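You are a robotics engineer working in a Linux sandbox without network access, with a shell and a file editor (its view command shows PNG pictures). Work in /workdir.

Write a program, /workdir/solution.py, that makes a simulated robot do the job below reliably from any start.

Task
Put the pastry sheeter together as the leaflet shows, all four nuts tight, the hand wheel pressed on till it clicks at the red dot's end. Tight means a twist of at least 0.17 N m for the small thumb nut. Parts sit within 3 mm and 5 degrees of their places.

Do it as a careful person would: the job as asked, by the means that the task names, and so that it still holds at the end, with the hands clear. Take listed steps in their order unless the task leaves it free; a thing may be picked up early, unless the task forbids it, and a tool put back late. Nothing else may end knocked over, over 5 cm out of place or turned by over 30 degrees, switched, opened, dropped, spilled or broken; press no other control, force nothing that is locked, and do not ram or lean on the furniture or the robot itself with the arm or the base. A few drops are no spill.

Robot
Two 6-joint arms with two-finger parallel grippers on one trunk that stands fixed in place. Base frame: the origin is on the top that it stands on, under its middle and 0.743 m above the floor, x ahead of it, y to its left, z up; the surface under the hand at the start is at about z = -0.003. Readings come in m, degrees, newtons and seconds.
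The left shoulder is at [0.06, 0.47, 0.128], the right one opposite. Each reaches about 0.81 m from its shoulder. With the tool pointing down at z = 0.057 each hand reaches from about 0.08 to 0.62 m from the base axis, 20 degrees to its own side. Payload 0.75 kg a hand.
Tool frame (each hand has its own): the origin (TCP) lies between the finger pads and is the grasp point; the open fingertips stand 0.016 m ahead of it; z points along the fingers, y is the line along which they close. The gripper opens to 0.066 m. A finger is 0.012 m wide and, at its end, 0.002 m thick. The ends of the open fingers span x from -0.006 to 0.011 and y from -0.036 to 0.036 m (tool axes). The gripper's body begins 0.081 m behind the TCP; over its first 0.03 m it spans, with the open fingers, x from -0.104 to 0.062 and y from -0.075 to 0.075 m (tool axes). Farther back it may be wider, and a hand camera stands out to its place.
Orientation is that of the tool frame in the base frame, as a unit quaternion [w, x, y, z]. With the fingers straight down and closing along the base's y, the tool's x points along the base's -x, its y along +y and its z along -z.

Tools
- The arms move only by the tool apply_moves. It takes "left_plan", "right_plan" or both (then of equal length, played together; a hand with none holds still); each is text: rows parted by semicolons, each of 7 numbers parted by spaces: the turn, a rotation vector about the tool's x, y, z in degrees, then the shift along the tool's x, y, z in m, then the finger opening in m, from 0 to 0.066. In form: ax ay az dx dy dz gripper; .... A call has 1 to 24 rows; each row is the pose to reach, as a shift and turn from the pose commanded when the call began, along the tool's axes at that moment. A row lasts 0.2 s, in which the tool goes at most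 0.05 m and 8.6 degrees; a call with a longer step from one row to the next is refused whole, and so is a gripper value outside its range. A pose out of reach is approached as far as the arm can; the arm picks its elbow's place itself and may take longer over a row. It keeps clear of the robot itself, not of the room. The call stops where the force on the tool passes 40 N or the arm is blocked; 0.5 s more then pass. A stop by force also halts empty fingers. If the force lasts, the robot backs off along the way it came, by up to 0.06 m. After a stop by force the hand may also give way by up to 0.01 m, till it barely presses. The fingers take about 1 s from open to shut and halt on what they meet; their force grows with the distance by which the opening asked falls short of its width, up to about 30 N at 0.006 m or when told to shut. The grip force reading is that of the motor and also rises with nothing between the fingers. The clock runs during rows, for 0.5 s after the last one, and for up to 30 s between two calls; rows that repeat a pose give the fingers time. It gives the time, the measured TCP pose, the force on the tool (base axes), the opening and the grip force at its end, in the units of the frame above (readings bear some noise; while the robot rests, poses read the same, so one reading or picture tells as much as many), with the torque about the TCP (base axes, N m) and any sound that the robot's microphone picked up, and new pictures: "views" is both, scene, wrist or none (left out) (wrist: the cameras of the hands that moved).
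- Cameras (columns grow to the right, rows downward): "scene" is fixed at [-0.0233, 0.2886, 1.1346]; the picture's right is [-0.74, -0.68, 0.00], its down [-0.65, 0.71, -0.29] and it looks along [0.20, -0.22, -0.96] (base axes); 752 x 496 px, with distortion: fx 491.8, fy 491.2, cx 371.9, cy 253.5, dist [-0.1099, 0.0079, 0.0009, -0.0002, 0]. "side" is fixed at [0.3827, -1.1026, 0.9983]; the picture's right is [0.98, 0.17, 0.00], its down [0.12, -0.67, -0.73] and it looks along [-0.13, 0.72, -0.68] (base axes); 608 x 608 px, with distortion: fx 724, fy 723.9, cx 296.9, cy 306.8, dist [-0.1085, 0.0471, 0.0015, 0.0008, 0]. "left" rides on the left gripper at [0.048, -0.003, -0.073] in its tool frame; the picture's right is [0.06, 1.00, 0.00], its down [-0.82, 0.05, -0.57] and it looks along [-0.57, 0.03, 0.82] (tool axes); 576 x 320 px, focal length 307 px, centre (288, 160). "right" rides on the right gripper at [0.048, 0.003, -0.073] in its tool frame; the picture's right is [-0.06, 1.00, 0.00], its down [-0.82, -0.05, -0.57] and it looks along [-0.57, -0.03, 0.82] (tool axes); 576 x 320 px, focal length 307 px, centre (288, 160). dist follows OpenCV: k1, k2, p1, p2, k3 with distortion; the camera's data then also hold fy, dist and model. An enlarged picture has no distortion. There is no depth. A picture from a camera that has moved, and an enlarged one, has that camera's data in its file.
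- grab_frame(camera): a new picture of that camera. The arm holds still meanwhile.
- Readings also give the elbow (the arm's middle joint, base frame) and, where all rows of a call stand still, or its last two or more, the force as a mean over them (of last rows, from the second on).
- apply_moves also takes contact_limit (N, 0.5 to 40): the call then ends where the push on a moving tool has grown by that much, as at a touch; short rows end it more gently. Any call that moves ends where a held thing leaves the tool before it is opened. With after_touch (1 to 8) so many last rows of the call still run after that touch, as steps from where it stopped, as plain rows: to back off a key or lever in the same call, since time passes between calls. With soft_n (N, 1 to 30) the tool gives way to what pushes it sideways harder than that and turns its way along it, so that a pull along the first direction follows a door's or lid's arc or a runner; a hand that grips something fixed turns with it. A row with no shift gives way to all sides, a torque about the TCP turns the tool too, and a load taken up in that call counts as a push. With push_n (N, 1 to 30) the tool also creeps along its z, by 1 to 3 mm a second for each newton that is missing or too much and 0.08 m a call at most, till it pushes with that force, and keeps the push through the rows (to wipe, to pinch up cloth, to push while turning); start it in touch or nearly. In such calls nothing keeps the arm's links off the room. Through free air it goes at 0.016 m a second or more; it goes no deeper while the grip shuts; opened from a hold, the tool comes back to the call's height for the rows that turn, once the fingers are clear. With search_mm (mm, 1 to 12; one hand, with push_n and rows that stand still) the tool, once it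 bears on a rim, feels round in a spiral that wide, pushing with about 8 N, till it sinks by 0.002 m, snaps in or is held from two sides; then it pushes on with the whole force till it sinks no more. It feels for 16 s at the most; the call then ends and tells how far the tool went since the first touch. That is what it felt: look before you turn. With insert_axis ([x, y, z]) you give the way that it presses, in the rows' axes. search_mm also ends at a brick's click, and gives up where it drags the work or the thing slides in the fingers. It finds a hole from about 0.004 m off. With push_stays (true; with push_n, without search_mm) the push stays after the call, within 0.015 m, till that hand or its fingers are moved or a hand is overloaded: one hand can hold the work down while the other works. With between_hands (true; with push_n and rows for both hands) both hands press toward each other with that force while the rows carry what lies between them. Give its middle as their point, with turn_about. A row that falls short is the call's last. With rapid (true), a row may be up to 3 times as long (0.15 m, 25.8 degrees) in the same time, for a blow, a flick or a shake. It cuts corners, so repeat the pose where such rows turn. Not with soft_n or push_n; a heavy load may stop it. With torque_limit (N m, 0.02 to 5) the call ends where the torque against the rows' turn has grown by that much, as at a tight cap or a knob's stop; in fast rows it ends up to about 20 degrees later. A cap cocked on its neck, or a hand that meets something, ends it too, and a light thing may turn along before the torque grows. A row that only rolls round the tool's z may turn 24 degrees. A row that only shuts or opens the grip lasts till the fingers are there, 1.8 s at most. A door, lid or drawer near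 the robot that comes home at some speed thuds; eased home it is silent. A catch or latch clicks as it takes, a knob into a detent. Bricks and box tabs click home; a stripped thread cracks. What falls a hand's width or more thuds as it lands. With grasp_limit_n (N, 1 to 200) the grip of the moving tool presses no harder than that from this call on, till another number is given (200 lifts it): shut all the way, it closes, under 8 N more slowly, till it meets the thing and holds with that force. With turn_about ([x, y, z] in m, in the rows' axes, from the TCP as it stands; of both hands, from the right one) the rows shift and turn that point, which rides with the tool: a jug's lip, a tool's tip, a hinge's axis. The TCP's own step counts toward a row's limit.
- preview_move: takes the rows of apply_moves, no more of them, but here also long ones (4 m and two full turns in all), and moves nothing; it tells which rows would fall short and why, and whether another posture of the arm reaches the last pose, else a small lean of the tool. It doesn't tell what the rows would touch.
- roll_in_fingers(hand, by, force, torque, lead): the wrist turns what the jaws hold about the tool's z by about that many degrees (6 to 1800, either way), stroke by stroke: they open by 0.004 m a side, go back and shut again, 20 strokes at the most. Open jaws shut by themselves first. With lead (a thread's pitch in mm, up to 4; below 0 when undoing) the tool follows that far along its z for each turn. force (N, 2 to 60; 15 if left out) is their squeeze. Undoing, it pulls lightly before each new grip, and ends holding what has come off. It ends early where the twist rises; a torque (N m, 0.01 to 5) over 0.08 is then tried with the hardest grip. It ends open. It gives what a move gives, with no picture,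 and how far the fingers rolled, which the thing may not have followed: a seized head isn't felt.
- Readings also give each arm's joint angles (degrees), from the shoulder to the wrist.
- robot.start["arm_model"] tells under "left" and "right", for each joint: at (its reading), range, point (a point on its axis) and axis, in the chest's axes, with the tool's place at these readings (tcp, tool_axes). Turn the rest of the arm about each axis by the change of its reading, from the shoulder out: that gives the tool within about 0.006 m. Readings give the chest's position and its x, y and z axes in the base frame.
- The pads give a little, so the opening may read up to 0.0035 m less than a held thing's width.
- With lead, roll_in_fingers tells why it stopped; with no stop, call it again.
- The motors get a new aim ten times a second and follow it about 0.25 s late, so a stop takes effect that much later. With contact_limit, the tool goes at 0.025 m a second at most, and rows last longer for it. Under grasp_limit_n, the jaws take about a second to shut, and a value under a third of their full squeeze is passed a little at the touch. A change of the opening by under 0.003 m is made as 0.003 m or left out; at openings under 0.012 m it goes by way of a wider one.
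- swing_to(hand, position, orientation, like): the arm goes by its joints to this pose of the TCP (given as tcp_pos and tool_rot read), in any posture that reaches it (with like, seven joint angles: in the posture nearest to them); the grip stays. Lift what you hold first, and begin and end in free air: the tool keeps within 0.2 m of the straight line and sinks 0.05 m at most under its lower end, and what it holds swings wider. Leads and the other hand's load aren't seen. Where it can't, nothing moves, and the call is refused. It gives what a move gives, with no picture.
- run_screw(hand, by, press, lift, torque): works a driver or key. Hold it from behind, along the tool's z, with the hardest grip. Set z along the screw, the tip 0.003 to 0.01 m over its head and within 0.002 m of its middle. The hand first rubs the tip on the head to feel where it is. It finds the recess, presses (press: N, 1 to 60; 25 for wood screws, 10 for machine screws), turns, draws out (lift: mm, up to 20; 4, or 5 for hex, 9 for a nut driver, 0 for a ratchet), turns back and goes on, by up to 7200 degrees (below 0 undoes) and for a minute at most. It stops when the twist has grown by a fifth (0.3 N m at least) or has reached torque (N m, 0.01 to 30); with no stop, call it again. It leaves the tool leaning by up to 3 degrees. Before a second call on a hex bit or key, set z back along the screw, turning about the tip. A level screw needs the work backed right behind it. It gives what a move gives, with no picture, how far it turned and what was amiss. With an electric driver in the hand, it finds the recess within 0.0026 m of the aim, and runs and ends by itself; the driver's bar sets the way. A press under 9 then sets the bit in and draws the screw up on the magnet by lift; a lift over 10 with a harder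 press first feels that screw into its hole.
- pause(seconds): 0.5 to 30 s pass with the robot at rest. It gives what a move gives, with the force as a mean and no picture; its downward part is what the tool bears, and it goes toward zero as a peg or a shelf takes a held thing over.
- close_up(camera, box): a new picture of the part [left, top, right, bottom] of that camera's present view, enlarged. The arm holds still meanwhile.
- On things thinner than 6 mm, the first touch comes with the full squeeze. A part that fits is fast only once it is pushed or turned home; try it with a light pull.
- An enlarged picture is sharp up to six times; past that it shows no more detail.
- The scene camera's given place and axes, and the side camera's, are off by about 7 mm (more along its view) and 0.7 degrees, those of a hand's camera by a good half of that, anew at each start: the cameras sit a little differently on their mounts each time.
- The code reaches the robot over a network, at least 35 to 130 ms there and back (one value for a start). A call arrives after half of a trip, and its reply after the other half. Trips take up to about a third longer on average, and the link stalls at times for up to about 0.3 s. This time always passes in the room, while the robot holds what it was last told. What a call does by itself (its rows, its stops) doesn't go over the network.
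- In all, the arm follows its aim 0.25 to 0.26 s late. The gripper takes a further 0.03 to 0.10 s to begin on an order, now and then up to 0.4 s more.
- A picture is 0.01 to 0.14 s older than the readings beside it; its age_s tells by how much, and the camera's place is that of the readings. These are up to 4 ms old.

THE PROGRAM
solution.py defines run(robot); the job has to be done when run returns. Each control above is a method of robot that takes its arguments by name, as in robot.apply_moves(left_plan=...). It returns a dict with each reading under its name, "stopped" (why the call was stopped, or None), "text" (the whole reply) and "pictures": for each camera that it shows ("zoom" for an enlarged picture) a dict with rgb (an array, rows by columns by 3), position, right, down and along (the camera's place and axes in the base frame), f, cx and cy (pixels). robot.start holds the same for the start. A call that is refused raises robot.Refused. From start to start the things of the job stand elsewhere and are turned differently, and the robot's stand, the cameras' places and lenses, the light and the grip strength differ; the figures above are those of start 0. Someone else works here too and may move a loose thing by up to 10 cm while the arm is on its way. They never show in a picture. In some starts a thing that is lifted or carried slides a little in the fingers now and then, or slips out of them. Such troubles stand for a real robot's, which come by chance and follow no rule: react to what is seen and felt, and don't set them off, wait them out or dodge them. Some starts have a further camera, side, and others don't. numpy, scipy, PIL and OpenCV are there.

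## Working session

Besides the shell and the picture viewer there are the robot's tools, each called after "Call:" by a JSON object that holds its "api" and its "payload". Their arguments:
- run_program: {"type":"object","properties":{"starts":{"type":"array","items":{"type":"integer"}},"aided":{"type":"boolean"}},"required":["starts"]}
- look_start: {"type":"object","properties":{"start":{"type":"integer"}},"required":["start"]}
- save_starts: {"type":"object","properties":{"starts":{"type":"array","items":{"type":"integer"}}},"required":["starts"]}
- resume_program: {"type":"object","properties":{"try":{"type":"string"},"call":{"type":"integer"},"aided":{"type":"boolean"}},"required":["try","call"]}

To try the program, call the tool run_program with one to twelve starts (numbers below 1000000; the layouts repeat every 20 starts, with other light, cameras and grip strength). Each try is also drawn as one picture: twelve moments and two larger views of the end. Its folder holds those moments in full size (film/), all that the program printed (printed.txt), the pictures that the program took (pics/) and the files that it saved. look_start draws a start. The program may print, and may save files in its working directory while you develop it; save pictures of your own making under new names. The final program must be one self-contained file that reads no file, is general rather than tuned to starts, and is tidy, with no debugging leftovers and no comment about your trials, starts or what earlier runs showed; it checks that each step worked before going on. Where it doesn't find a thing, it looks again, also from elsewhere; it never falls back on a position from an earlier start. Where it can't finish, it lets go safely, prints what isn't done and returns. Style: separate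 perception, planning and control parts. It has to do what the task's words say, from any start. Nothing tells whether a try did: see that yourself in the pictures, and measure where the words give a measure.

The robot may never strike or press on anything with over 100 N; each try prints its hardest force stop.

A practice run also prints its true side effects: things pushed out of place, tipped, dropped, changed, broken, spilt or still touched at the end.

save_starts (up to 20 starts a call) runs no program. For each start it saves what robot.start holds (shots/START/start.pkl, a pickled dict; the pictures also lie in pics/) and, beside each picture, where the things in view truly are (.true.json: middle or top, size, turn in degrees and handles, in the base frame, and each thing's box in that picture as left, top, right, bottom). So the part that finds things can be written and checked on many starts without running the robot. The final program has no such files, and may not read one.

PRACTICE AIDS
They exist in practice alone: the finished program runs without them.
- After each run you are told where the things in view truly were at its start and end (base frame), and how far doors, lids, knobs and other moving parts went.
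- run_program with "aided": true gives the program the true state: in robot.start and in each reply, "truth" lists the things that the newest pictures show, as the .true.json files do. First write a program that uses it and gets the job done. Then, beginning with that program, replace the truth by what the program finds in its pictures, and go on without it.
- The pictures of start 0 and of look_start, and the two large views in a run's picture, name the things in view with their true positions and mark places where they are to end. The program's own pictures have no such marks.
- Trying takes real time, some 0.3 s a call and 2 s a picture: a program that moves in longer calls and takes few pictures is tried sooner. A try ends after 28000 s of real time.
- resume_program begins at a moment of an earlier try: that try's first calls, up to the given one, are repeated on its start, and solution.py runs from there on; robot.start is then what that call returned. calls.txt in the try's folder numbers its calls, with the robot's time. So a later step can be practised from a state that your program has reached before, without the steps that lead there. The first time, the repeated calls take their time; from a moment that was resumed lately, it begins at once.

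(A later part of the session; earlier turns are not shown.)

```bash
cd /workdir && ls && wc -l src/*.py && cat dev/mk.sh && cat dev/x_wheel.py && cat dev/x_go.py; ps aux | grep -c mem.txt
```

```text
__pycache__
dev
pics
runs
shots
solution.py
src
start0
   138 src/a_geom.py
   190 src/b_solids.py
   162 src/c_parts.py
    88 src/c_qarm.py
   242 src/c_rkit.py
   300 src/d_track.py
   184 src/e_find.py
   102 src/f_calib.py
   323 src/f_eyes.py
   466 src/g_plan.py
   189 src/h_arm.py
   339 src/i_hand.py
   315 src/k_job.py
  3038 total
#!/bin/bash
# usage: mk.sh [tail [run.start checkpoint-prefix]]   builds solution.py
cd /workdir; if [ -z "$1" ]; then cat src/[a-y]_*.py > solution.py; else cat src/[a-y]_*.py dev/z_debug.py dev/x_$1.py > solution.py
python3 - "$2" "$3" <<'P' >> solution.py
import sys,pickle,glob,base64,zlib
if not sys.argv[1]: print('BLOB=None'); sys.exit()
a,_,b=sys.argv[1].partition('.'); d=sorted(glob.glob(f'runs/{int(a):03d}_start{b or "*"}'))[0]; f=open(d+'/states.pkl','rb')
while True:
    s=pickle.load(f)
    if s[1].split()[0]==sys.argv[2]: break
print('BLOB=',base64.b64encode(zlib.compress(pickle.dumps(s)))); print('resume',d,s[0],file=sys.stderr)
P
fi; python3 -m py_compile solution.py && wc -l solution.py
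def press(self, direction, newtons, farthest):
    h=D.job.handlers[self.hand]; R=h.frame[:3,:3].T; seat=D.job.world.kit.sized(PARTS['wheel'].seats[0])
    start, aim, self.clicks = self.tool, self.joints, 0
    for i in range(25):
        gone = (self.tool - start)[:3, 3] @ direction
        if i%2==0 or self.clicks:
            w=to_step(inverse(seat)@h.measure()@inverse(h.twin))/UNITS
            log('  P tool',(R@(self.tool-start)[:3,3]/MM).round(1),'aim',(R@(forward(self.hand,aim)-start)[:3,3]/MM).round(0),'F',(R@self.force).round(0),'wheel',w.round(1),'tip',(moved(inverse(self.hold),FINGERTIP)/MM).round(1))
        if self.clicks or gone > farthest or -self.force @ direction > 34:
            return
        aim = aim + joints_for(self.hand, shift((gone + 4 * MM) * direction) @ start) - self.joints
        if self.follow([aim], touching=True):
            return
Arm.press=press
def run(robot):
    robot=Spy(robot)
    try:
        job=D.job=restore(robot,BLOB); job.click_on=lambda *a:None
        job.fit('wheel',vacant_seats(job.world,'wheel')[0]); final_truth(job)
    except Exception: log('CRASH',traceback.format_exc())
_run,_ready,_fit,_Job=run,Job.get_ready,Job.fit,Job
def ready(job):
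    if not BLOB: _ready(job); checkpoint(job,'survey')
def fit(job,kind,seat):
    D.setbacks=0
    t=_fit(job,kind,seat); checkpoint(job,f'{len(job.world.seated)} {kind}'); return t
Job.get_ready,Job.fit=ready,fit
def run(robot):
    global Job
    robot=Spy(robot)
    try:
        job=restore(robot,BLOB) if BLOB else _Job(robot)
        Job=lambda r:job
        _run(robot); log('END',job.shortcomings()); final_truth(job)
    except Exception: log('CRASH',traceback.format_exc())
def final_truth(job):
    w=job.world; out={}
    for name in job.eyes.corrections:
        p=job.eyes.whole(name); px=p.pixels(moved(w.frame.where,w.frame.shape.points))
        save('end_'+name,job.eyes.enlarged(name,p,px.min(0)-22,px.max(0)+22).rgb)
    pickle.dump((world_state(w),D.truth),open('end.pkl','wb'))
1
```

```bash
cd /workdir && cat src/i_hand.py
```

```text
UNITS = np.array([DEG] * 3 + [MM] * 3)
STUD_TIP, PITCH = 6.2, 1.0      # how far a nut travels in all and in a turn, mm
TIGHTENING = (0.34, 0.28, 0.24, 0.21, 0.19, 0.18, 0.175)    # N m; the fingers slip at about the second


class Handler:
    """One arm at work on parts, steered by its camera."""

    def __init__(self, arm, other, eyes):
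        self.arm, self.hand, self.other, self.eyes, self.world = arm, arm.hand, other, eyes, eyes.world
        self.frame = None       # by this arm's reckoning
        self.twin = SAME        # how the held part is to be turned against its seat
        self.rebound = None     # where to go back to after pressing
        self.hold_doubt = self.watch = self.way = None

    def room(self):
        return Room(self.world, more=self.other.bodies())

    def hold(self):
        """The hold to plan from: the intended one, unless the load has slipped."""
        arm = self.arm
        far, degrees = gap(arm.hold, inverse(arm.grip.tool))
        if far < 2.5 * MM and degrees < 5:
            return Hold(self.hand, arm.grip)
        aside, _, out = moved(arm.hold @ arm.grip.tool, FINGERTIP) - FINGERTIP
        is_firm = out < 4 * MM and abs(aside) < 0.3 * arm.held.shape.radius
        return Hold(self.hand, replace(arm.grip, tool=inverse(arm.hold), seats=arm.grip.seats and is_firm))

    def get_clear(self):
        """Raises the hand till it and its load stand free."""
        arm, room = self.arm, Room(self.world)
        if self.rebound is not None:
            arm.move(self.rebound, pace=0.004, touching=True)
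            self.rebound = None
        for far in np.arange(0, 0.16, 0.01):
            tool = raised(self.hand, arm.tool, far)
            if room.clearance(tool, WIDEST, arm.load) > 8 * MM:
                break
        if far:
            arm.move(tool, pace=0.006, touching=True)
        if not arm.held and arm.opening < WIDEST:
            arm.set_fingers(WIDEST)

    def grasp(self, step, sight, short_of):
        """Closes in on a thing by sight, and shuts the fingers on it."""
        arm, thing, grip = self.arm, step.thing, step.grip
        self.rebound, seen = arm.tool, sight(None)
        for back, plays in ((0.035, (2, 2)), (0.012, (2.5, 2.5)), (0, (1.2, 1.6, 2, 2.5, 3, 3.5))):
            for play in plays:
                arm.move(short_of(seen @ grip.tool, back), pace=0.006)
                seen = sight(seen)
                if gap(arm.tool, short_of(seen @ grip.tool, back))[0] < play * MM:
                    break
        if gap(arm.tool, seen @ grip.tool)[0] > 3.5 * MM:
            raise Setback(f"the hand does not get to the {thing.kind}")
        hold = grip.squared(inverse(arm.tool) @ seen)
        arm.set_fingers(0.0)
        if not max(grip.width - 5 * MM, 0.3 * MM) < arm.width < grip.width + 3 * MM:
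            arm.set_fingers(step.opening)
            raise Setback(f"the fingers did not close on the {thing.kind} as they should")
        self.world.forget(thing)
        arm.held, arm.grip, arm.hold = thing, grip, hold
        self.frame, self.rebound = self.world.frame.where, None

    def pick_up(self, step):
        arm, thing = self.arm, step.thing
        thing.where = step.where
        arm.set_fingers(step.opening)
        arm.travel(self.room(), backed_off(self.hand, thing.where @ step.grip.tool, 0.04))
        self.grasp(step, functools.partial(self.eyes.sight, arm, thing), functools.partial(backed_off, self.hand))
        arm.move(raised(self.hand, arm.tool, 0.03), pace=0.008)
        self.check_hold()

    def offer(self, step):
        self.arm.travel(self.room(), step.where @ inverse(self.arm.hold))
        self.check_hold()
        step.thing.where = self.arm.tool @ self.arm.hold

    def take_over(self, step):
        arm, giver, thing = self.arm, self.other, step.thing
        arm.set_fingers(step.opening)
        room = Room(self.world, more=giver.bodies(berth=5 * MM) + [(thing.shape, thing.where, 3 * MM)])
        arm.travel(room, drawn_back(thing.where @ step.grip.tool, 0.04))
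        self.grasp(step, functools.partial(self.eyes.sight_offered, arm, giver), drawn_back)
        giver.let_go(8 * MM)
        giver.move(drawn_back(giver.tool, 0.04), pace=0.008)
        self.check_hold()

    def own_view(self):
        """The load as this hand's camera sees it, in the tool's axes."""
        arm = self.arm
        picture, frame = self.eyes.whole(self.hand, arm.mount), inverse(arm.tool) @ self.frame
        return View(picture, arm.held.shape,
                    fingers_in(picture, arm) + [(shape, frame @ T, 0.5 * MM) for shape, T in self.world.assembly()])

    def slipped(self):
        """What is known of the hold if the load may have slid or swivelled, and how much wider to search."""
        pads = inverse(self.arm.hold) @ shift(0.5 * FINGERTIP)
        return (Belief(self.arm.grip.squared(self.arm.hold), carried(pads, spread((1.2, 5, 1.2), (2, 0.6, 2)))),
                carried(pads, spread((0, 5, 0), (2, 0, 3))))

    def check_hold(self):
        view = self.own_view()
        belief = view.refine(*self.slipped())
        self.arm.hold, self.hold_doubt = belief.where, belief.doubt
        return view.picture

    def set_down(self, step):
        arm, spot = self.arm, step.where
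        arm.travel(self.room(), raised(self.hand, spot @ inverse(arm.hold), 0.025))
        self.check_hold()
        arm.settle(shift(5 * MM * EZ) @ spot @ inverse(arm.hold))
        arm.move(shift(-2 * MM * EZ) @ spot @ inverse(arm.hold), pace=0.002, touching=True)
        step.thing.where = levelled(arm.tool @ arm.hold, spot)
        arm.let_go(step.opening - step.grip.width)
        self.world.loose.append(step.thing)
        arm.move(backed_off(self.hand, arm.tool, 0.04))

    def post_watch(self, way, play):
        """Brings the other hand to where it sees the held part well at these poses in the frame."""
        arm, world = self.arm, self.world
        picture = self.check_hold()
        scenes = [(self.frame @ T @ self.twin, arm.bodies(self.tool_for(T), 0.03)) for T in way]
        known = self.hold_doubt + spread(0.2, 0.4) + self.frame_doubt(picture, way[-1] @ self.twin)
        tool = lookout(Room(world, margin=0.01), self.other, picture, arm.held.shape, scenes, UNITS * play, known)
        if tool is None:
            raise Setback("the other hand finds no place to watch from")
        self.other.travel(Room(world, more=arm.bodies()), tool)
        self.watch = Watch(self.eyes, self.other)

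    def frame_doubt(self, picture, where):
        """What this hand's view of the frame leaves open of the load's pose, once that is here in the frame."""
        arm = self.arm
        view = picture.taken_from(where @ inverse(arm.hold) @ arm.mount)
        drawing = Drawing(view, self.world.assembly(), SAME, fingers_in(view, arm) + [(arm.held.shape, where, 0.0)])
        prior = carried(where, spread(0.8, 3))
        return carried(inverse(where), np.linalg.inv(drawing.firmness(SAME) + np.linalg.inv(prior)))

    def in_the_way(self):
        return [(hand_at(self.arm.width), inverse(self.frame) @ self.arm.tool, 1.5 * MM)]

    def measure(self, millimetres=1.2):
        """Where the held part is in the frame, by both hands' cameras.

        Either it sits in the fingers as before, or it has slipped as one of the cameras
        suggests; the account that suits both pictures best is taken."""
        arm, own = self.arm, self.own_view()
        frame = self.eyes.sight_frame(arm, [own.picture.taken_from(arm.tool @ arm.mount)], self.frame, millimetres)
        tool = inverse(frame.where) @ arm.tool
        side = self.watch.look(arm.held, tool @ arm.hold, [(hand_at(arm.width), tool, 1.5 * MM)])
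        watched = functools.partial(side.refine, origin=tool, unsure=spread(0.1, 0.15) + carried(
            inverse(tool @ arm.hold), 2 * frame.covariance))
        stayed = watched(Belief(arm.hold, self.hold_doubt + spread(0.15, 0.08)), spread(1, 1.5))
        stayed.score += own.refine(Belief(stayed.where, spread(0.1, 0.1))).score + 0.06
        best = max(stayed, watched(own.refine(*self.slipped())), key=lambda belief: belief.score)
        led = watched(*self.slipped())
        if led.score > 0.3 and max(np.divide(gap(led.where, best.where), (1 * MM, 2))) > 1:
            checked = own.refine(Belief(led.where, 2 * led.doubt + spread(0.3, 0.3)))
            best = max(best, watched(checked), key=lambda belief: belief.score)
        arm.hold, self.hold_doubt = best.where, best.doubt
        where = tool @ arm.hold @ from_step(best.rest)
        self.frame = arm.tool @ arm.hold @ inverse(where)
        return where

    def tool_for(self, goal):
        return self.frame @ goal @ self.twin @ inverse(self.arm.hold)

    def bring(self, goal, pace=0.005, **options):
        """Moves the held part to a pose in the frame; gives by how much it is off."""
        self.arm.move(self.tool_for(goal), pace=pace, **options)
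        return to_step(inverse(goal) @ self.measure() @ inverse(self.twin)) / UNITS

    def steer(self, goal, play, tries=3):
        for index in range(tries):
            if (np.abs(self.bring(goal)) < np.multiply(play, 1 + 0.3 * index)).all():
                return

    def back_out(self):
        """Takes the held part out by the way that it came; gives the setback."""
        self.arm.move(*map(self.tool_for, self.way[::-1]), pace=0.004, touching=True)
        return Setback(f"the {self.arm.held.kind} does not go into its place")

    def lower(self, top, end):
        """Lowers the held part. Where it catches on a rim, it is eased off and aimed a little the other way."""
        length = gap(top, end)[0] / MM
        depth, step, aside = 0.0, 7.0, np.zeros(3)
        for _ in range(24):
            aim = min(depth + step, length)
            error = self.bring(between(top, end, aim / length) @ shift(aside * MM), 0.003, touching=True)
            reached = aim - error[5]
            if reached > length - 2 or (aim == length and reached > max(12, length - 6)):
                return
            if error[5] < 3.5 or reached > max(depth + 3, 8):
                depth, step, aside = reached, 15.0 if reached > 6 else 7.0, aside * (reached < 6)
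            else:
                depth, step = reached - 3, 7.0
                aside = np.clip(-0.5 * (error[3:] + aside), -0.7, 0.7) * (1, 1, 0)
                self.bring(between(top, end, depth / length) @ shift(aside * MM), touching=True)
        raise self.back_out()

    def line_up(self, step, further=()):
        """Brings the held part to just clear of its seat; gives that pose."""
        part = PARTS[step.thing.kind]
        self.frame, self.twin = self.world.frame.where, step.twin
        self.way = [step.where @ self.world.kit.sized(T) for T in part.way]
        self.arm.travel(self.room(), self.tool_for(self.way[0]))
        self.post_watch(self.way + [step.where @ T for T in (part.short_by(step.drop), *further)], part.play)
        self.measure(2.5)
        for goal in self.way[:-1]:
            self.steer(goal, np.multiply(part.play, 1.5) + 1)
        self.steer(self.way[-1], part.play)
        return self.way[-1]

    def leave(self, where):
        """Lets go of the part, which now sits here in the frame."""
        self.arm.held.where = where
        self.world.seated.append(self.arm.held)
        self.arm.let_go(5 * MM)

    def drop_in(self, step):
        arm, thing, seat = self.arm, step.thing, step.where @ step.twin
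        top, end = self.line_up(step), step.where @ PARTS[thing.kind].short_by(step.drop)
        self.lower(top, end)
        self.leave(seat)
        arm.move(raised(self.hand, arm.tool, gap(top, end)[0] + 0.02), pace=0.01)
        arm.set_fingers(WIDEST)
        return (self.watch.examine(thing, seat_beliefs(thing.kind, seat, step.drop), self.in_the_way())
                and self.world.kit.is_home(thing, step.where))

    def perch(self, seat):
        """Sets the nut on the tip of its stud with a little turn; gives its pose there."""
        tip = seat @ self.world.kit.sized(at(0, 0, STUD_TIP))
        for _ in range(5):
            self.arm.move(self.tool_for(tip), pace=0.002, touching=True)
            error = self.bring(tip @ at(0, 0, -1.5, -25), 0.002, touching=True) - (0, 0, 0, 0, 0, 1.5)
            if (np.abs(error) < (4, 4, 180, 1.4, 1.4, 1.0)).all():
                return tip
            if self.bring(tip @ at(0, 0, 7), 0.002, touching=True)[5] < -4.5:
                return tip      # the thread holds it already
            self.steer(self.way[-1], PARTS["nut"].play)
        raise self.back_out()

    def stroke(self, nut, span):
        return [self.tool_for(nut.where @ at(0, 0, -0.5, yaw)) for yaw in np.linspace(0, -span, int(span / 6.7) + 2)]

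    def nearest(self, tools):
        return int(np.argmin([gap(self.arm.tool, T)[1] for T in tools]))

    def regrip(self, nut, span, look):
        """Turns the open fingers back round a nut, and shuts them on it."""
        arm, tools = self.arm, self.stroke(nut, span)
        arm.move(*tools[self.nearest(tools)::-1])
        for attempt in range(4):
            if look or attempt:
                self.frame = self.eyes.sight_frame(arm, [self.eyes.hand_picture(arm)], self.frame, 1.2).where
            arm.settle(self.stroke(nut, span)[0], 1.8 * MM, 2)
            arm.set_fingers(0.0)
            if arm.width > arm.grip.width - 4 * MM:
                return
            arm.set_fingers(wider(arm.grip.width, 9 * MM))
        self.world.forget(nut)
        raise Setback("the nut is no longer on its stud")

    def twist(self, nut, span, torque):
        """One stroke on a nut; tells whether the twist rose to this torque."""
        arm, tools = self.arm, self.stroke(nut, span)
        stopped = arm.move(*tools[self.nearest(tools[:-1]) + 1:], touching=True, torque_limit=torque)
        arm.set_fingers(wider(arm.grip.width, 9 * MM))
        return "torque" in (stopped or "")

    def nut_height(self, nut, seat):
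        """Looks how far a nut still has to go, in mm."""
        self.watch.examine(nut, [Belief(nut.where, spread(0.5, (0.4, 0.4, 1.8)))], self.in_the_way())
        height = max(0, (nut.where - seat)[2, 3] / MM)
        nut.where = seat @ at(0, 0, height)
        return height

    def screw_on(self, step):
        arm, nut, seat, span = self.arm, step.thing, step.where, step.span
        self.line_up(step, [turn(EZ, -span / 2), turn(EZ, -span)])
        nut.where, arm.held = self.perch(seat), None
        self.world.seated.append(nut)
        for count in range(int(2.2 * 360 * STUD_TIP / PITCH / span)):
            stiff = self.twist(nut, span, 0.14)
            nut.where = nut.where @ at(0, 0, -0.9 * PITCH * span / 360 * (not stiff))
            look = stiff or count % int(600 / span) == 0
            is_down = look and self.nut_height(nut, seat) < 1.2 and stiff
            self.regrip(nut, span, look)
            if is_down:
                break
        for torque in TIGHTENING:
            nut.fast = self.twist(nut, min(span, 60), torque) and self.nut_height(nut, seat) < 1.5
            if nut.fast:
                break
            self.regrip(nut, span, False)
        arm.set_fingers(wider(arm.grip.width, 9 * MM))
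        arm.move(backed_off(self.hand, arm.tool, 0.04))
        return nut.fast

    def slide_on(self, step):
        """Pushes the wheel onto the shaft as far as it goes easily."""
        arm, wheel, top = self.arm, step.thing, self.line_up(step)
        arm.clicks = 0
        for aside in [SAME] * 2 + spun([at(0, 2.5, 0), at(0, 5, 0)], 90, axis=EX):
            self.steer(top @ aside, PARTS["wheel"].play)
            if self.bring(step.where @ at(7, 0, 0) @ shift(aside[:3, 3]), 0.002, touching=True)[3] < 3.5:
                break
        else:
            raise self.back_out()
        self.bring(step.where @ at(2, 0, 0), 0.002, touching=True)
        rest = arm.tool
        arm.press(-self.frame[:3, 0], 28, 15 * MM)
        arm.move(rest, pace=0.004, touching=True)
        self.leave(step.where @ at(2.5 * (arm.clicks == 0), 0, 0) @ step.twin)
        arm.move(backed_off(self.hand, arm.tool, 0.05), pace=0.008)
        wheel.fast = arm.clicks > 0
        return wheel.fast

    def press(self, points, direction, newtons, give):
        """Presses with shut fingers on one of some points of the assembly, which may give so far."""
        arm, self.frame = self.arm, self.world.frame.where
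        along = self.frame[:3, :3] @ direction
        tool = pressing_pose(self.room(), self.hand, moved(self.frame, points), along)[1]
        if tool is None:
            raise Setback("the hand does not get to where it should press")
        tool = inverse(self.frame) @ tool
        arm.set_fingers(0.0)
        arm.travel(self.room(), within_reach(self.hand, self.frame @ shift(-0.015 * direction) @ tool, 0.596))
        for millimetres in (2.5, 1.2):
            self.frame = self.eyes.sight_frame(arm, [self.eyes.hand_picture(arm)], self.frame, millimetres).where
            arm.settle(self.frame @ tool, 1.5 * MM)
        self.rebound = shift(-0.01 * along) @ arm.tool
        arm.press(along, newtons, give + 9 * MM)

    def seat(self, step):
        """Puts the held part into its seat; tells whether it is plainly home."""
        return {"nut": self.screw_on, "wheel": self.slide_on}.get(step.thing.kind, self.drop_in)(step)
```

```bash
cd /workdir && cat src/h_arm.py src/k_job.py
```

```text
# =============================================================================
# Control
# =============================================================================

class Setback(Exception):
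    """A step did not work; it may be worth another go."""


class Knock(Setback):
    """An arm has met something on its way."""


class Lag:
    """Learns by how much each joint must be over-commanded against weight and friction."""

    def __init__(self):
        self.factors = np.array([(0, 0, 0.24, 0), (0, -0.14, 0.1, 0.08), (0, -0.16, 0.25, 0.08),
                                 (0, -0.8, 0.2, 0), (0, -0.5, 0.15, 0), (0, 0, 0.42, 0)])
        self.covariance = np.tile(np.diag([0.15, 0.02, 0.06, 0.012]) ** 2, (6, 1, 1))

    @staticmethod
    def terms(torques, senses):
        return np.c_[np.ones(6), torques, senses, senses * np.abs(torques)]

    def expected(self, torques, senses):
        return (self.terms(torques, senses) * self.factors).sum(1)

    def forget(self, degrees):
        self.covariance[:, 0, 0] += degrees ** 2

    def learn(self, torques, senses, lags):
        misses = np.clip(lags - self.expected(torques, senses), -1, 1) * (senses != 0)
        for joint in np.flatnonzero(misses):
            terms = self.terms(torques, senses)[joint]
            gain = self.covariance[joint] @ terms
            variance = terms @ gain + 0.15 ** 2
            self.factors[joint] += gain * misses[joint] / variance
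            self.covariance[joint] -= np.outer(gain, gain) / variance


class Arm:
    """One arm: where its tool truly is, and moves that get it where it is wanted."""

    def __init__(self, robot, hand):
        self.robot, self.hand = robot, hand
        self.offsets, self.flex = np.zeros(6), np.zeros(6)
        self.lag = Lag()
        self.held = self.grip = self.hold = None    # the thing in the fingers; hold is its pose in the tool
        self.clicks = 0
        self.read(robot.start)
        self.aim, self.aim_known, self.opening = self.told, False, WIDEST
        self.mount = inverse(self.told) @ Picture(robot.start["pictures"][hand]).told

    def read(self, reply):
        w, x, y, z = reply[f"{self.hand}_tool_rot"]
        self.told = pose(Rotation.from_quat([x, y, z, w]).as_matrix(), reply[f"{self.hand}_tcp_pos"])
        self.readings = joints_for(self.hand, self.told)
        self.torques = gravity_torques(self.hand, self.readings)
        self.width = reply[f"{self.hand}_gripper_width"]
        self.force = np.array(reply[f"{self.hand}_ft_force"])
        self.clicks += len(re.findall(r"heard:.*(click|snap)", reply["text"]))
        return reply

    @property
    def joints(self):
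        return self.readings + self.offsets + self.flex * self.torques

    @property
    def tool(self):
        return forward(self.hand, self.joints)

    @property
    def load(self):
        return self.held and (self.held.shape, self.hold)

    def bodies(self, tool=None, berth=0.02):
        """The arm as an obstacle for the other one."""
        tool = self.tool if tool is None else tool
        return [(hand_at(self.width), tool, berth), (arm_shape(self.hand, joints_for(self.hand, tool)), SAME, berth)]

    def swing(self, aim):
        x, y, z, w = Rotation.from_matrix(aim[:3, :3]).as_quat().tolist()
        like = np.insert(joints_for(self.hand, aim), 2, 0).tolist()
        try:
            reply = self.robot.swing_to(hand=self.hand, position=aim[:3, 3].tolist(), orientation=[w, x, y, z], like=like)
        except self.robot.Refused:
            return
        self.aim, self.aim_known = (self.told, False) if self.read(reply)["stopped"] else (aim, True)

    def send(self, aims, **options):
        """Commands these poses as rows; gives why the arm stopped early, if it did."""
        rows, last = [], self.aim
        for aim in aims:
            count = int(max(np.divide(gap(last, aim), (0.048, 8.3)))) + 1
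            rows += [between(last, aim, (index + 1) / count) for index in range(count)]
            last = aim
        for first in range(0, len(rows), 24):
            batch = rows[first:first + 24]
            steps = [to_step(inverse(self.aim) @ aim) / (DEG, DEG, DEG, 1, 1, 1) for aim in batch]
            plan = "; ".join(" ".join(f"{value:.6f}" for value in (*step, self.opening)) for step in steps)
            reply = self.read(self.robot.apply_moves(**{f"{self.hand}_plan": plan}, **options))
            stopped = reply["stopped"] or ("out of reach" if "out of reach" in reply["text"] else None)
            self.aim = batch[-1]
            if stopped:
                self.lose_aim()
            self.check_load()
            if stopped:
                return stopped
        return None

    def check_load(self):
        if self.held and self.width < max(self.grip.width - 6 * MM, 0.3 * MM):
            kind, self.held = self.held.kind, None
            raise Setback(f"the {kind} has slipped out of the fingers")

    def lose_aim(self):
        self.aim = forward(self.hand, self.readings + self.lag.expected(self.torques, np.zeros(6)))
        self.aim_known = False
        self.lag.forget(0.5)

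    def follow(self, path, touching=False, **options):
        """Goes through true joint angles, one set a row."""
        start, aims = self.joints, []
        for before, joints in zip([start] + path, path):
            senses = np.sign(joints - before) * (np.abs(joints - before) * len(path) > 0.06)
            torques = gravity_torques(self.hand, joints)
            aimed = joints - self.offsets - self.flex * torques + self.lag.expected(torques, senses)
            aims.append(forward(self.hand, np.clip(aimed, LOWEST + 0.5, HIGHEST - 0.5)))
        stopped = self.send(aims + aims[-1:], **options)
        self.lag.forget(min(0.015 + 0.002 * np.abs(path[-1] - start).max(), 0.08))
        if not (stopped or touching):
            self.lag.learn(torques, senses, aimed - self.readings)
        return stopped

    def move(self, *tools, pace=0.015, **options):
        """Takes the tool along straight lines through these poses."""
        path, last = [], self.tool
        for tool in tools:
            count = int(max(np.divide(gap(last, tool), (pace, 7)))) + 1
            path += [between(last, tool, (index + 1) / count) for index in range(count)]
            last = tool
        return self.follow([joints_for(self.hand, T) for T in path], **options)

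    def settle(self, tool, tolerance=1.0 * MM, tries=4):
        """Moves till the readings say that the tool is there."""
        for _ in range(tries):
            far, degrees = gap(self.tool, tool)
            if far < tolerance and degrees < 1:
                return
            self.move(tool)

    def press(self, direction, newtons, farthest):
        """Presses along a line ever harder, till there is a click, this force or this much way."""
        start, aim, self.clicks = self.tool, self.joints, 0
        for _ in range(25):
            gone = (self.tool - start)[:3, 3] @ direction
            if self.clicks or gone > farthest or -self.force @ direction > newtons:
                return
            aim = aim + joints_for(self.hand, shift((gone + 4 * MM) * direction) @ start) - self.joints
            if self.follow([aim], touching=True):
                return

    def travel(self, room, goal):
        """Goes to a pose round everything that stands in the way."""
        if not self.aim_known:
            self.swing(self.aim)
        for effort in ((30, 12 * MM), (120, 6 * MM)):
            postures = route(room, self.hand, self.tool, goal, max(self.width, self.opening), self.load, *effort)
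            if postures is not None:
                break
        else:
            raise Setback("there is no free way for the arm")
        path = [self.joints]
        for joints in postures:
            path += joint_steps(self.hand, path[-1], joints, 0.025 if self.held else 0.035)
            path.insert(-1, 0.3 * path[-2] + 0.7 * joints)
        if self.follow(path[1:]):
            raise Knock("the arm was stopped on its way")

    def set_fingers(self, opening):
        self.opening = opening
        self.send([self.aim] * 2)
        self.lag.forget(0.08)

    def let_go(self, by):
        self.set_fingers(wider(self.width, by + 2 * MM))
        self.held = None


# =============================================================================
# The job
# =============================================================================

MOST_STRIKING_FIRST = ("white roller", "board", "pan", "guard", "wheel", "blue block", "nut", "brass bearing",
                       "black bearing", "bar", "steel roller")


def parking_pose(hand):
    return shift((0.22, -0.455 * MIRROR[hand], 0.25)) @ turn(EY, 180)


class Job:
    def __init__(self, robot):
        self.robot, self.world = robot, World()
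        self.arms = {hand: Arm(robot, hand) for hand in HANDS}
        self.eyes = Eyes(robot, self.world, self.arms)
        self.handlers = {hand: Handler(arm, self.arms[OTHER[hand]], self.eyes) for hand, arm in self.arms.items()}

    def park(self, arm, room=None):
        if gap(arm.tool, parking_pose(arm.hand))[0] > 0.05:
            arm.travel(room or Room(self.world, more=self.arms[OTHER[arm.hand]].bodies()), parking_pose(arm.hand))

    def calibrate(self):
        """Looks at the frame from several postures of each arm."""
        world, eyes = self.world, self.eyes
        for arm in self.arms.values():
            wide = eyes.hand_picture(arm)
            tips = [moved(arm.tool, corners[corners[:, 2] > 0]) for corners in fingertips(round(arm.width / MM)).corners]
            arm.mount = true_mount([eyes.close_to(arm, wide, tip, 50) for tip in tips], arm.mount, arm.width)
        for hand in sorted(HANDS, key=lambda hand: MIRROR[hand] * self.arms[hand].tool[1, 3]):
            self.arms[hand].swing(parking_pose(hand))
        overview = eyes.find_frame()
        calibration = Calibration(world.kit, world.frame.where, overview)
        room = Room(world, margin=0.025)
        room.level += 0.08
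        target = moved(world.frame.where, world.frame.shape.middle)
        for arm in self.arms.values():
            postures = [joints_for(arm.hand, T) for distance in (0.32, 0.24)
                        for T in viewpoints(room, arm.hand, arm.mount, target, [distance])]
            for joints in spread_out(postures, 7):
                arm.travel(room, forward(arm.hand, joints))
                calibration.add(arm, eyes.whole(arm.hand, SAME))
            self.park(arm, room)
        calibration.finish(world, self.arms)
        for name in eyes.corrections:
            eyes.true_up(name, eyes.overview(name))

    def get_ready(self):
        self.calibrate()
        search, leaflet = self.overview(), self.world.leaflet
        if leaflet:
            leaflet.where, leaflet.doubt = search.grounded(self.eyes.corrections["scene"] @ leaflet.where, SAME), 6.0
            self.world.outward[0] = leaflet.where[:3, 0]
            self.world.extent[0] = leaflet.where[:3, 0] @ leaflet.where[:3, 3] + 0.195
        for kind in filter(self.world.missing, MOST_STRIKING_FIRST):
            self.take_stock(search, kind, False, [])
        self.look_for(MOST_STRIKING_FIRST)

    def aloft(self):
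        """The room for a hand that keeps above whatever may lie on the table."""
        room = Room(self.world, margin=0.005)
        room.level += 0.06
        return room

    def use(self, hand):
        for other in self.arms.values():
            if other.hand != hand:
                self.park(other)
        return self.arms[hand]

    def look_at(self, point, distances, count=2):
        """Brings a hand's camera to bear on a point, from another side each time."""
        room = self.aloft()
        options = [(posture_cost(hand, T), hand, T) for hand, arm in self.arms.items() if not arm.held
                   for T in itertools.islice(viewpoints(room, hand, arm.mount, point, distances), 25)]
        used = []
        for _ in range(count if options else 0):
            _, hand, tool = min(options, key=lambda option: option[0] + sum(
                np.divide(gap(self.arms[option[1]].tool, option[2]), (1, 200)))
                + sum(max(0, 3 - gap(T, option[2])[1] / 20) for T in used))
            used.append(tool)
            with contextlib.suppress(Setback):
                self.use(hand).travel(room, tool)
                yield self.arms[hand]

    def inspect(self, things):
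        """Takes a closer look at what was seen from afar; gives what is truly there."""
        distances = 0.2 + 0.6 * things[0].shape.radius + np.array([0, 0.06])
        arms = self.look_at(np.mean([thing.middle for thing in things], 0), distances, 3)
        return self.eyes.identify(arms, things) if things[1:] else self.eyes.recognise(arms, things[0])

    def overview(self, name="scene"):
        for arm in self.arms.values():
            self.park(arm)
        return self.eyes.overview(name)

    def take_stock(self, search, kind, any_face, tried):
        """Finds the parts of this kind that are not accounted for."""
        world = self.world
        for shape, where, _ in world.bodies():
            search.rule_out(shape, where)
        for things in itertools.islice(self.eyes.candidates(search, kind, any_face, tried), world.missing(kind) + 2):
            for thing in self.inspect(things):
                world.add(thing)
            if not world.missing(kind):
                return

    def searches(self, kinds):
        """Views of the table in which lost parts may be, the likeliest first."""
        world = self.world
        last = [np.r_[world.last_seen[kind][:2], world.level] for kind in kinds if kind in world.last_seen]
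        near = (self.eyes.survey(arm, point) for point in last for arm in self.look_at(point, (0.26, 0.32), 3))
        yield from itertools.islice(near, 1)
        search = self.overview()
        search.rule_out(world.frame.shape, world.frame.where)
        if world.leaflet:
            search.rule_out(world.leaflet.shape, world.leaflet.where)
        for thing in [thing for thing in world.loose + world.stands if self.eyes.is_gone(search, thing)]:
            world.forget(thing)
        yield search
        yield from near
        if "side" in self.eyes.corrections:
            yield self.overview("side")
        grid = [np.array((x, y, world.level)) for x in (0.02, 0.28, 0.52) for y in (-0.46, -0.23, 0, 0.23, 0.46)
                if x > 0.1 or abs(y) < 0.3]
        for point in sorted(grid, key=lambda point: sum(2 * np.linalg.norm(point - place) for place in last)
                            - search.share_hidden(point)):
            for arm in self.look_at(point, (0.28, 0.34), 1):
                yield self.eyes.survey(arm, point)

    def look_for(self, kinds):
        """Searches till these kinds are all there; whatever else is missing is noted on the way."""
        searches, tried = self.searches(kinds), {kind: list(self.world.doubted) for kind in PARTS}
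        while any(map(self.world.missing, kinds)) and (search := next(searches, None)):
            for kind in filter(self.world.missing, MOST_STRIKING_FIRST):
                self.take_stock(search, kind, True, tried[kind])

    def frame_guesses(self):
        world, last = self.world, self.world.frame.where
        yield last
        lie = pose(last[:3, :3], (0, 0, last[2, 3] - world.level))
        for name in self.eyes.corrections:
            for fit in self.overview(name).find(world.assembly(), spun([turn(EZ, -60) @ lie], 3, 120))[:2]:
                yield levelled(fit.where, last)

    def find_frame_again(self):
        """Tries one guess after another till two views of a hand's camera bear it out."""
        eyes, frame, last = self.eyes, self.world.frame, self.world.frame.where
        for frame.where in self.frame_guesses():
            ayes = 0
            for arm in self.look_at(frame.middle, (0.3, 0.36), 3):
                fit = eyes.sight_frame(arm, [eyes.hand_picture(arm)], frame.where, 2.5 if ayes else 6)
                if fit.score > FRAME_SEEN:
                    frame.where, ayes = levelled(fit.where, frame.where), ayes + 1
                if ayes > 1:
                    self.world.frame_is_sure = True
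                    return
        frame.where = last
        raise Setback("the frame is nowhere to be seen")

    def holder(self):
        return next((handler for handler in self.handlers.values() if handler.arm.held), None)

    def plan(self, kind, seat):
        world = self.world
        if not world.frame_is_sure:
            self.find_frame_again()
        if holder := self.holder():
            thing, hold = holder.arm.held, holder.hold()
            return next_step(world, [(thing, hold)], seat) or parking_step(world, thing, hold)
        self.look_for([kind])
        return next_step(world, [(thing, thing.where) for thing in world.loose if thing.kind == kind], seat)

    def carry_out(self, step):
        handler, partner = self.handlers[step.hand], self.handlers[OTHER[step.hand]]
        self.use(partner.hand if step.action == "take over" else step.hand)
        if step.action == "pick up":
            handler.pick_up(step)
        elif step.action == "set down":
            handler.set_down(step)
        elif step.action == "take over":
            partner.offer(step)
            handler.take_over(step)
        elif not handler.seat(step) and step.thing.kind != "nut":
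            (self.click_on if step.thing.kind == "wheel" else self.press_home)(step.thing, step.where @ step.twin)

    def get_clear(self):
        for handler in self.handlers.values():
            with contextlib.suppress(Setback):
                handler.get_clear()

    def recover(self, step, setback):
        """Takes note of a step that has failed, and gets the hands clear."""
        world = self.world
        if step:
            world.mishaps.append(step.tool(world))
            world.last_seen[step.thing.kind] = self.arms[step.hand].tool[:3, 3]
        if isinstance(setback, Knock):
            world.frame_is_sure = False
        self.get_clear()

    def press(self, point, inward, newtons, give, hold_down=False):
        """Presses on the assembly with the hand that stands better for it; tells whether there was a click."""
        frame, room = self.world.frame.where, Room(self.world)
        hand = min(HANDS, key=lambda hand: pressing_pose(room, hand, moved(frame, [point]), frame[:3, :3] @ inward)[0])
        arm, tops = self.use(hand), [thing.top for thing in self.world.seated if thing.kind in ("bar", "board")]
        arm.clicks = 0
        with contextlib.suppress(Setback):
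            if hold_down:
                self.handlers[OTHER[hand]].press([top for top in tops if top[0] < 0.01], -EZ, 15, 0)
        with contextlib.suppress(Setback):
            self.handlers[hand].press([point], inward, newtons, give)
        self.get_clear()
        return arm.clicks > 0

    def look_in_frame(self, thing, seat):
        """Looks afresh where a part sits; gives by how much it is short of its seat."""
        world, part = self.world, PARTS[thing.kind]
        beliefs = seat_beliefs(thing.kind, seat, (part.drops[-1] + 10) * MM)
        for arm in self.look_at(moved(world.frame.where, thing.middle), (0.2, 0.26), 4):
            try:
                if Watch(self.eyes, arm).examine(thing, beliefs, []):
                    return (thing.middle - moved(seat, thing.shape.middle)) @ part.outward
            except Setback:
                self.find_frame_again()
        world.forget(thing)
        raise Setback(f"the {thing.kind} is not in its place")

    def press_home(self, thing, seat):
        """Presses down a part that has stuck. If that does not help, it is to be taken out again."""
        world = self.world
        for newtons in (12, 20, None):
            short = self.look_in_frame(thing, seat)
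            if world.kit.is_home(thing, seat):
                return
            if newtons:
                self.press(thing.top, -EZ, newtons, short)
        where = world.frame.where @ thing.where
        if next_step(world, [(thing, where)], min(map(world.kit.sized, PARTS[thing.kind].seats),
                                                  key=lambda T: gap(T, seat)[0])):
            world.forget(thing)
            world.add(replace(thing, where=where))
            raise Setback(f"the {thing.kind} does not sit as it should")

    def click_on(self, wheel, seat):
        """Presses the wheel till it clicks; if it does not, the frame may have slid, and is held down."""
        for attempt in range(4):
            self.look_in_frame(wheel, seat)
            wheel.fast = self.press(moved(wheel.where, 5.7 * MM * EX), -EX, 30 + 2 * attempt, 0.01, attempt > 0)
            if wheel.fast:
                return

    def fit(self, kind, seat):
        """Takes a part to its seat step by step, planning anew after each."""
        world, fruitless, failed = self.world, 0, []
        world.mishaps, world.doubted = [], []
        for _ in range(40):
            step = None
            try:
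                step = self.plan(kind, seat)
                if step:
                    self.carry_out(step)
            except Setback as setback:
                self.recover(step, setback)
                if step and step.action == "pick up":
                    failed.append(step.thing)
                    world.doubt([thing for thing in world.loose if failed.count(thing) > 2])
                continue
            if step and step.action == "seat":
                return
            if step is None:
                fruitless, unreachable = fruitless + 1, [thing for thing in world.loose if thing.kind == kind]
                if fruitless > 3:
                    break
                world.doubted *= bool(unreachable)
                world.doubt(unreachable)
        raise Setback(f"no {kind} could be brought to its place")

    def assemble(self):
        self.get_ready()
        for kind in PARTS:
            for seat in vacant_seats(self.world, kind):
                self.fit(kind, seat)

    def wind_up(self):
        """Puts down what is still held, and takes the hands away."""
        self.get_clear()
        with contextlib.suppress(Setback):
            if (holder := self.holder()) and (step := parking_step(self.world, holder.arm.held, holder.hold())):
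                self.carry_out(step)
        for arm in self.arms.values():
            with contextlib.suppress(Setback):
                self.park(arm)

    def shortcomings(self):
        seated = self.world.seated
        left = {kind: len(part.seats) - sum(thing.kind == kind for thing in seated) for kind, part in PARTS.items()}
        return ([f"{count} x {kind} not fitted" for kind, count in left.items() if count]
                + [f"a {thing.kind} is not fast" for thing in seated if thing.kind in ("nut", "wheel") and not thing.fast]
                + [f"a {thing.kind} does not sit right" for thing in seated if not any(
                    self.world.kit.is_home(thing, self.world.kit.sized(seat)) for seat in PARTS[thing.kind].seats)])


def run(robot):
    job = Job(robot)
    try:
        job.assemble()
    except (Setback, robot.Refused) as trouble:
        print(f"Stopped early: {trouble}.")
    job.wind_up()
    undone = job.shortcomings()
    print(f"Not done: {'; '.join(undone)}." if undone else "The sheeter is put together.")
```

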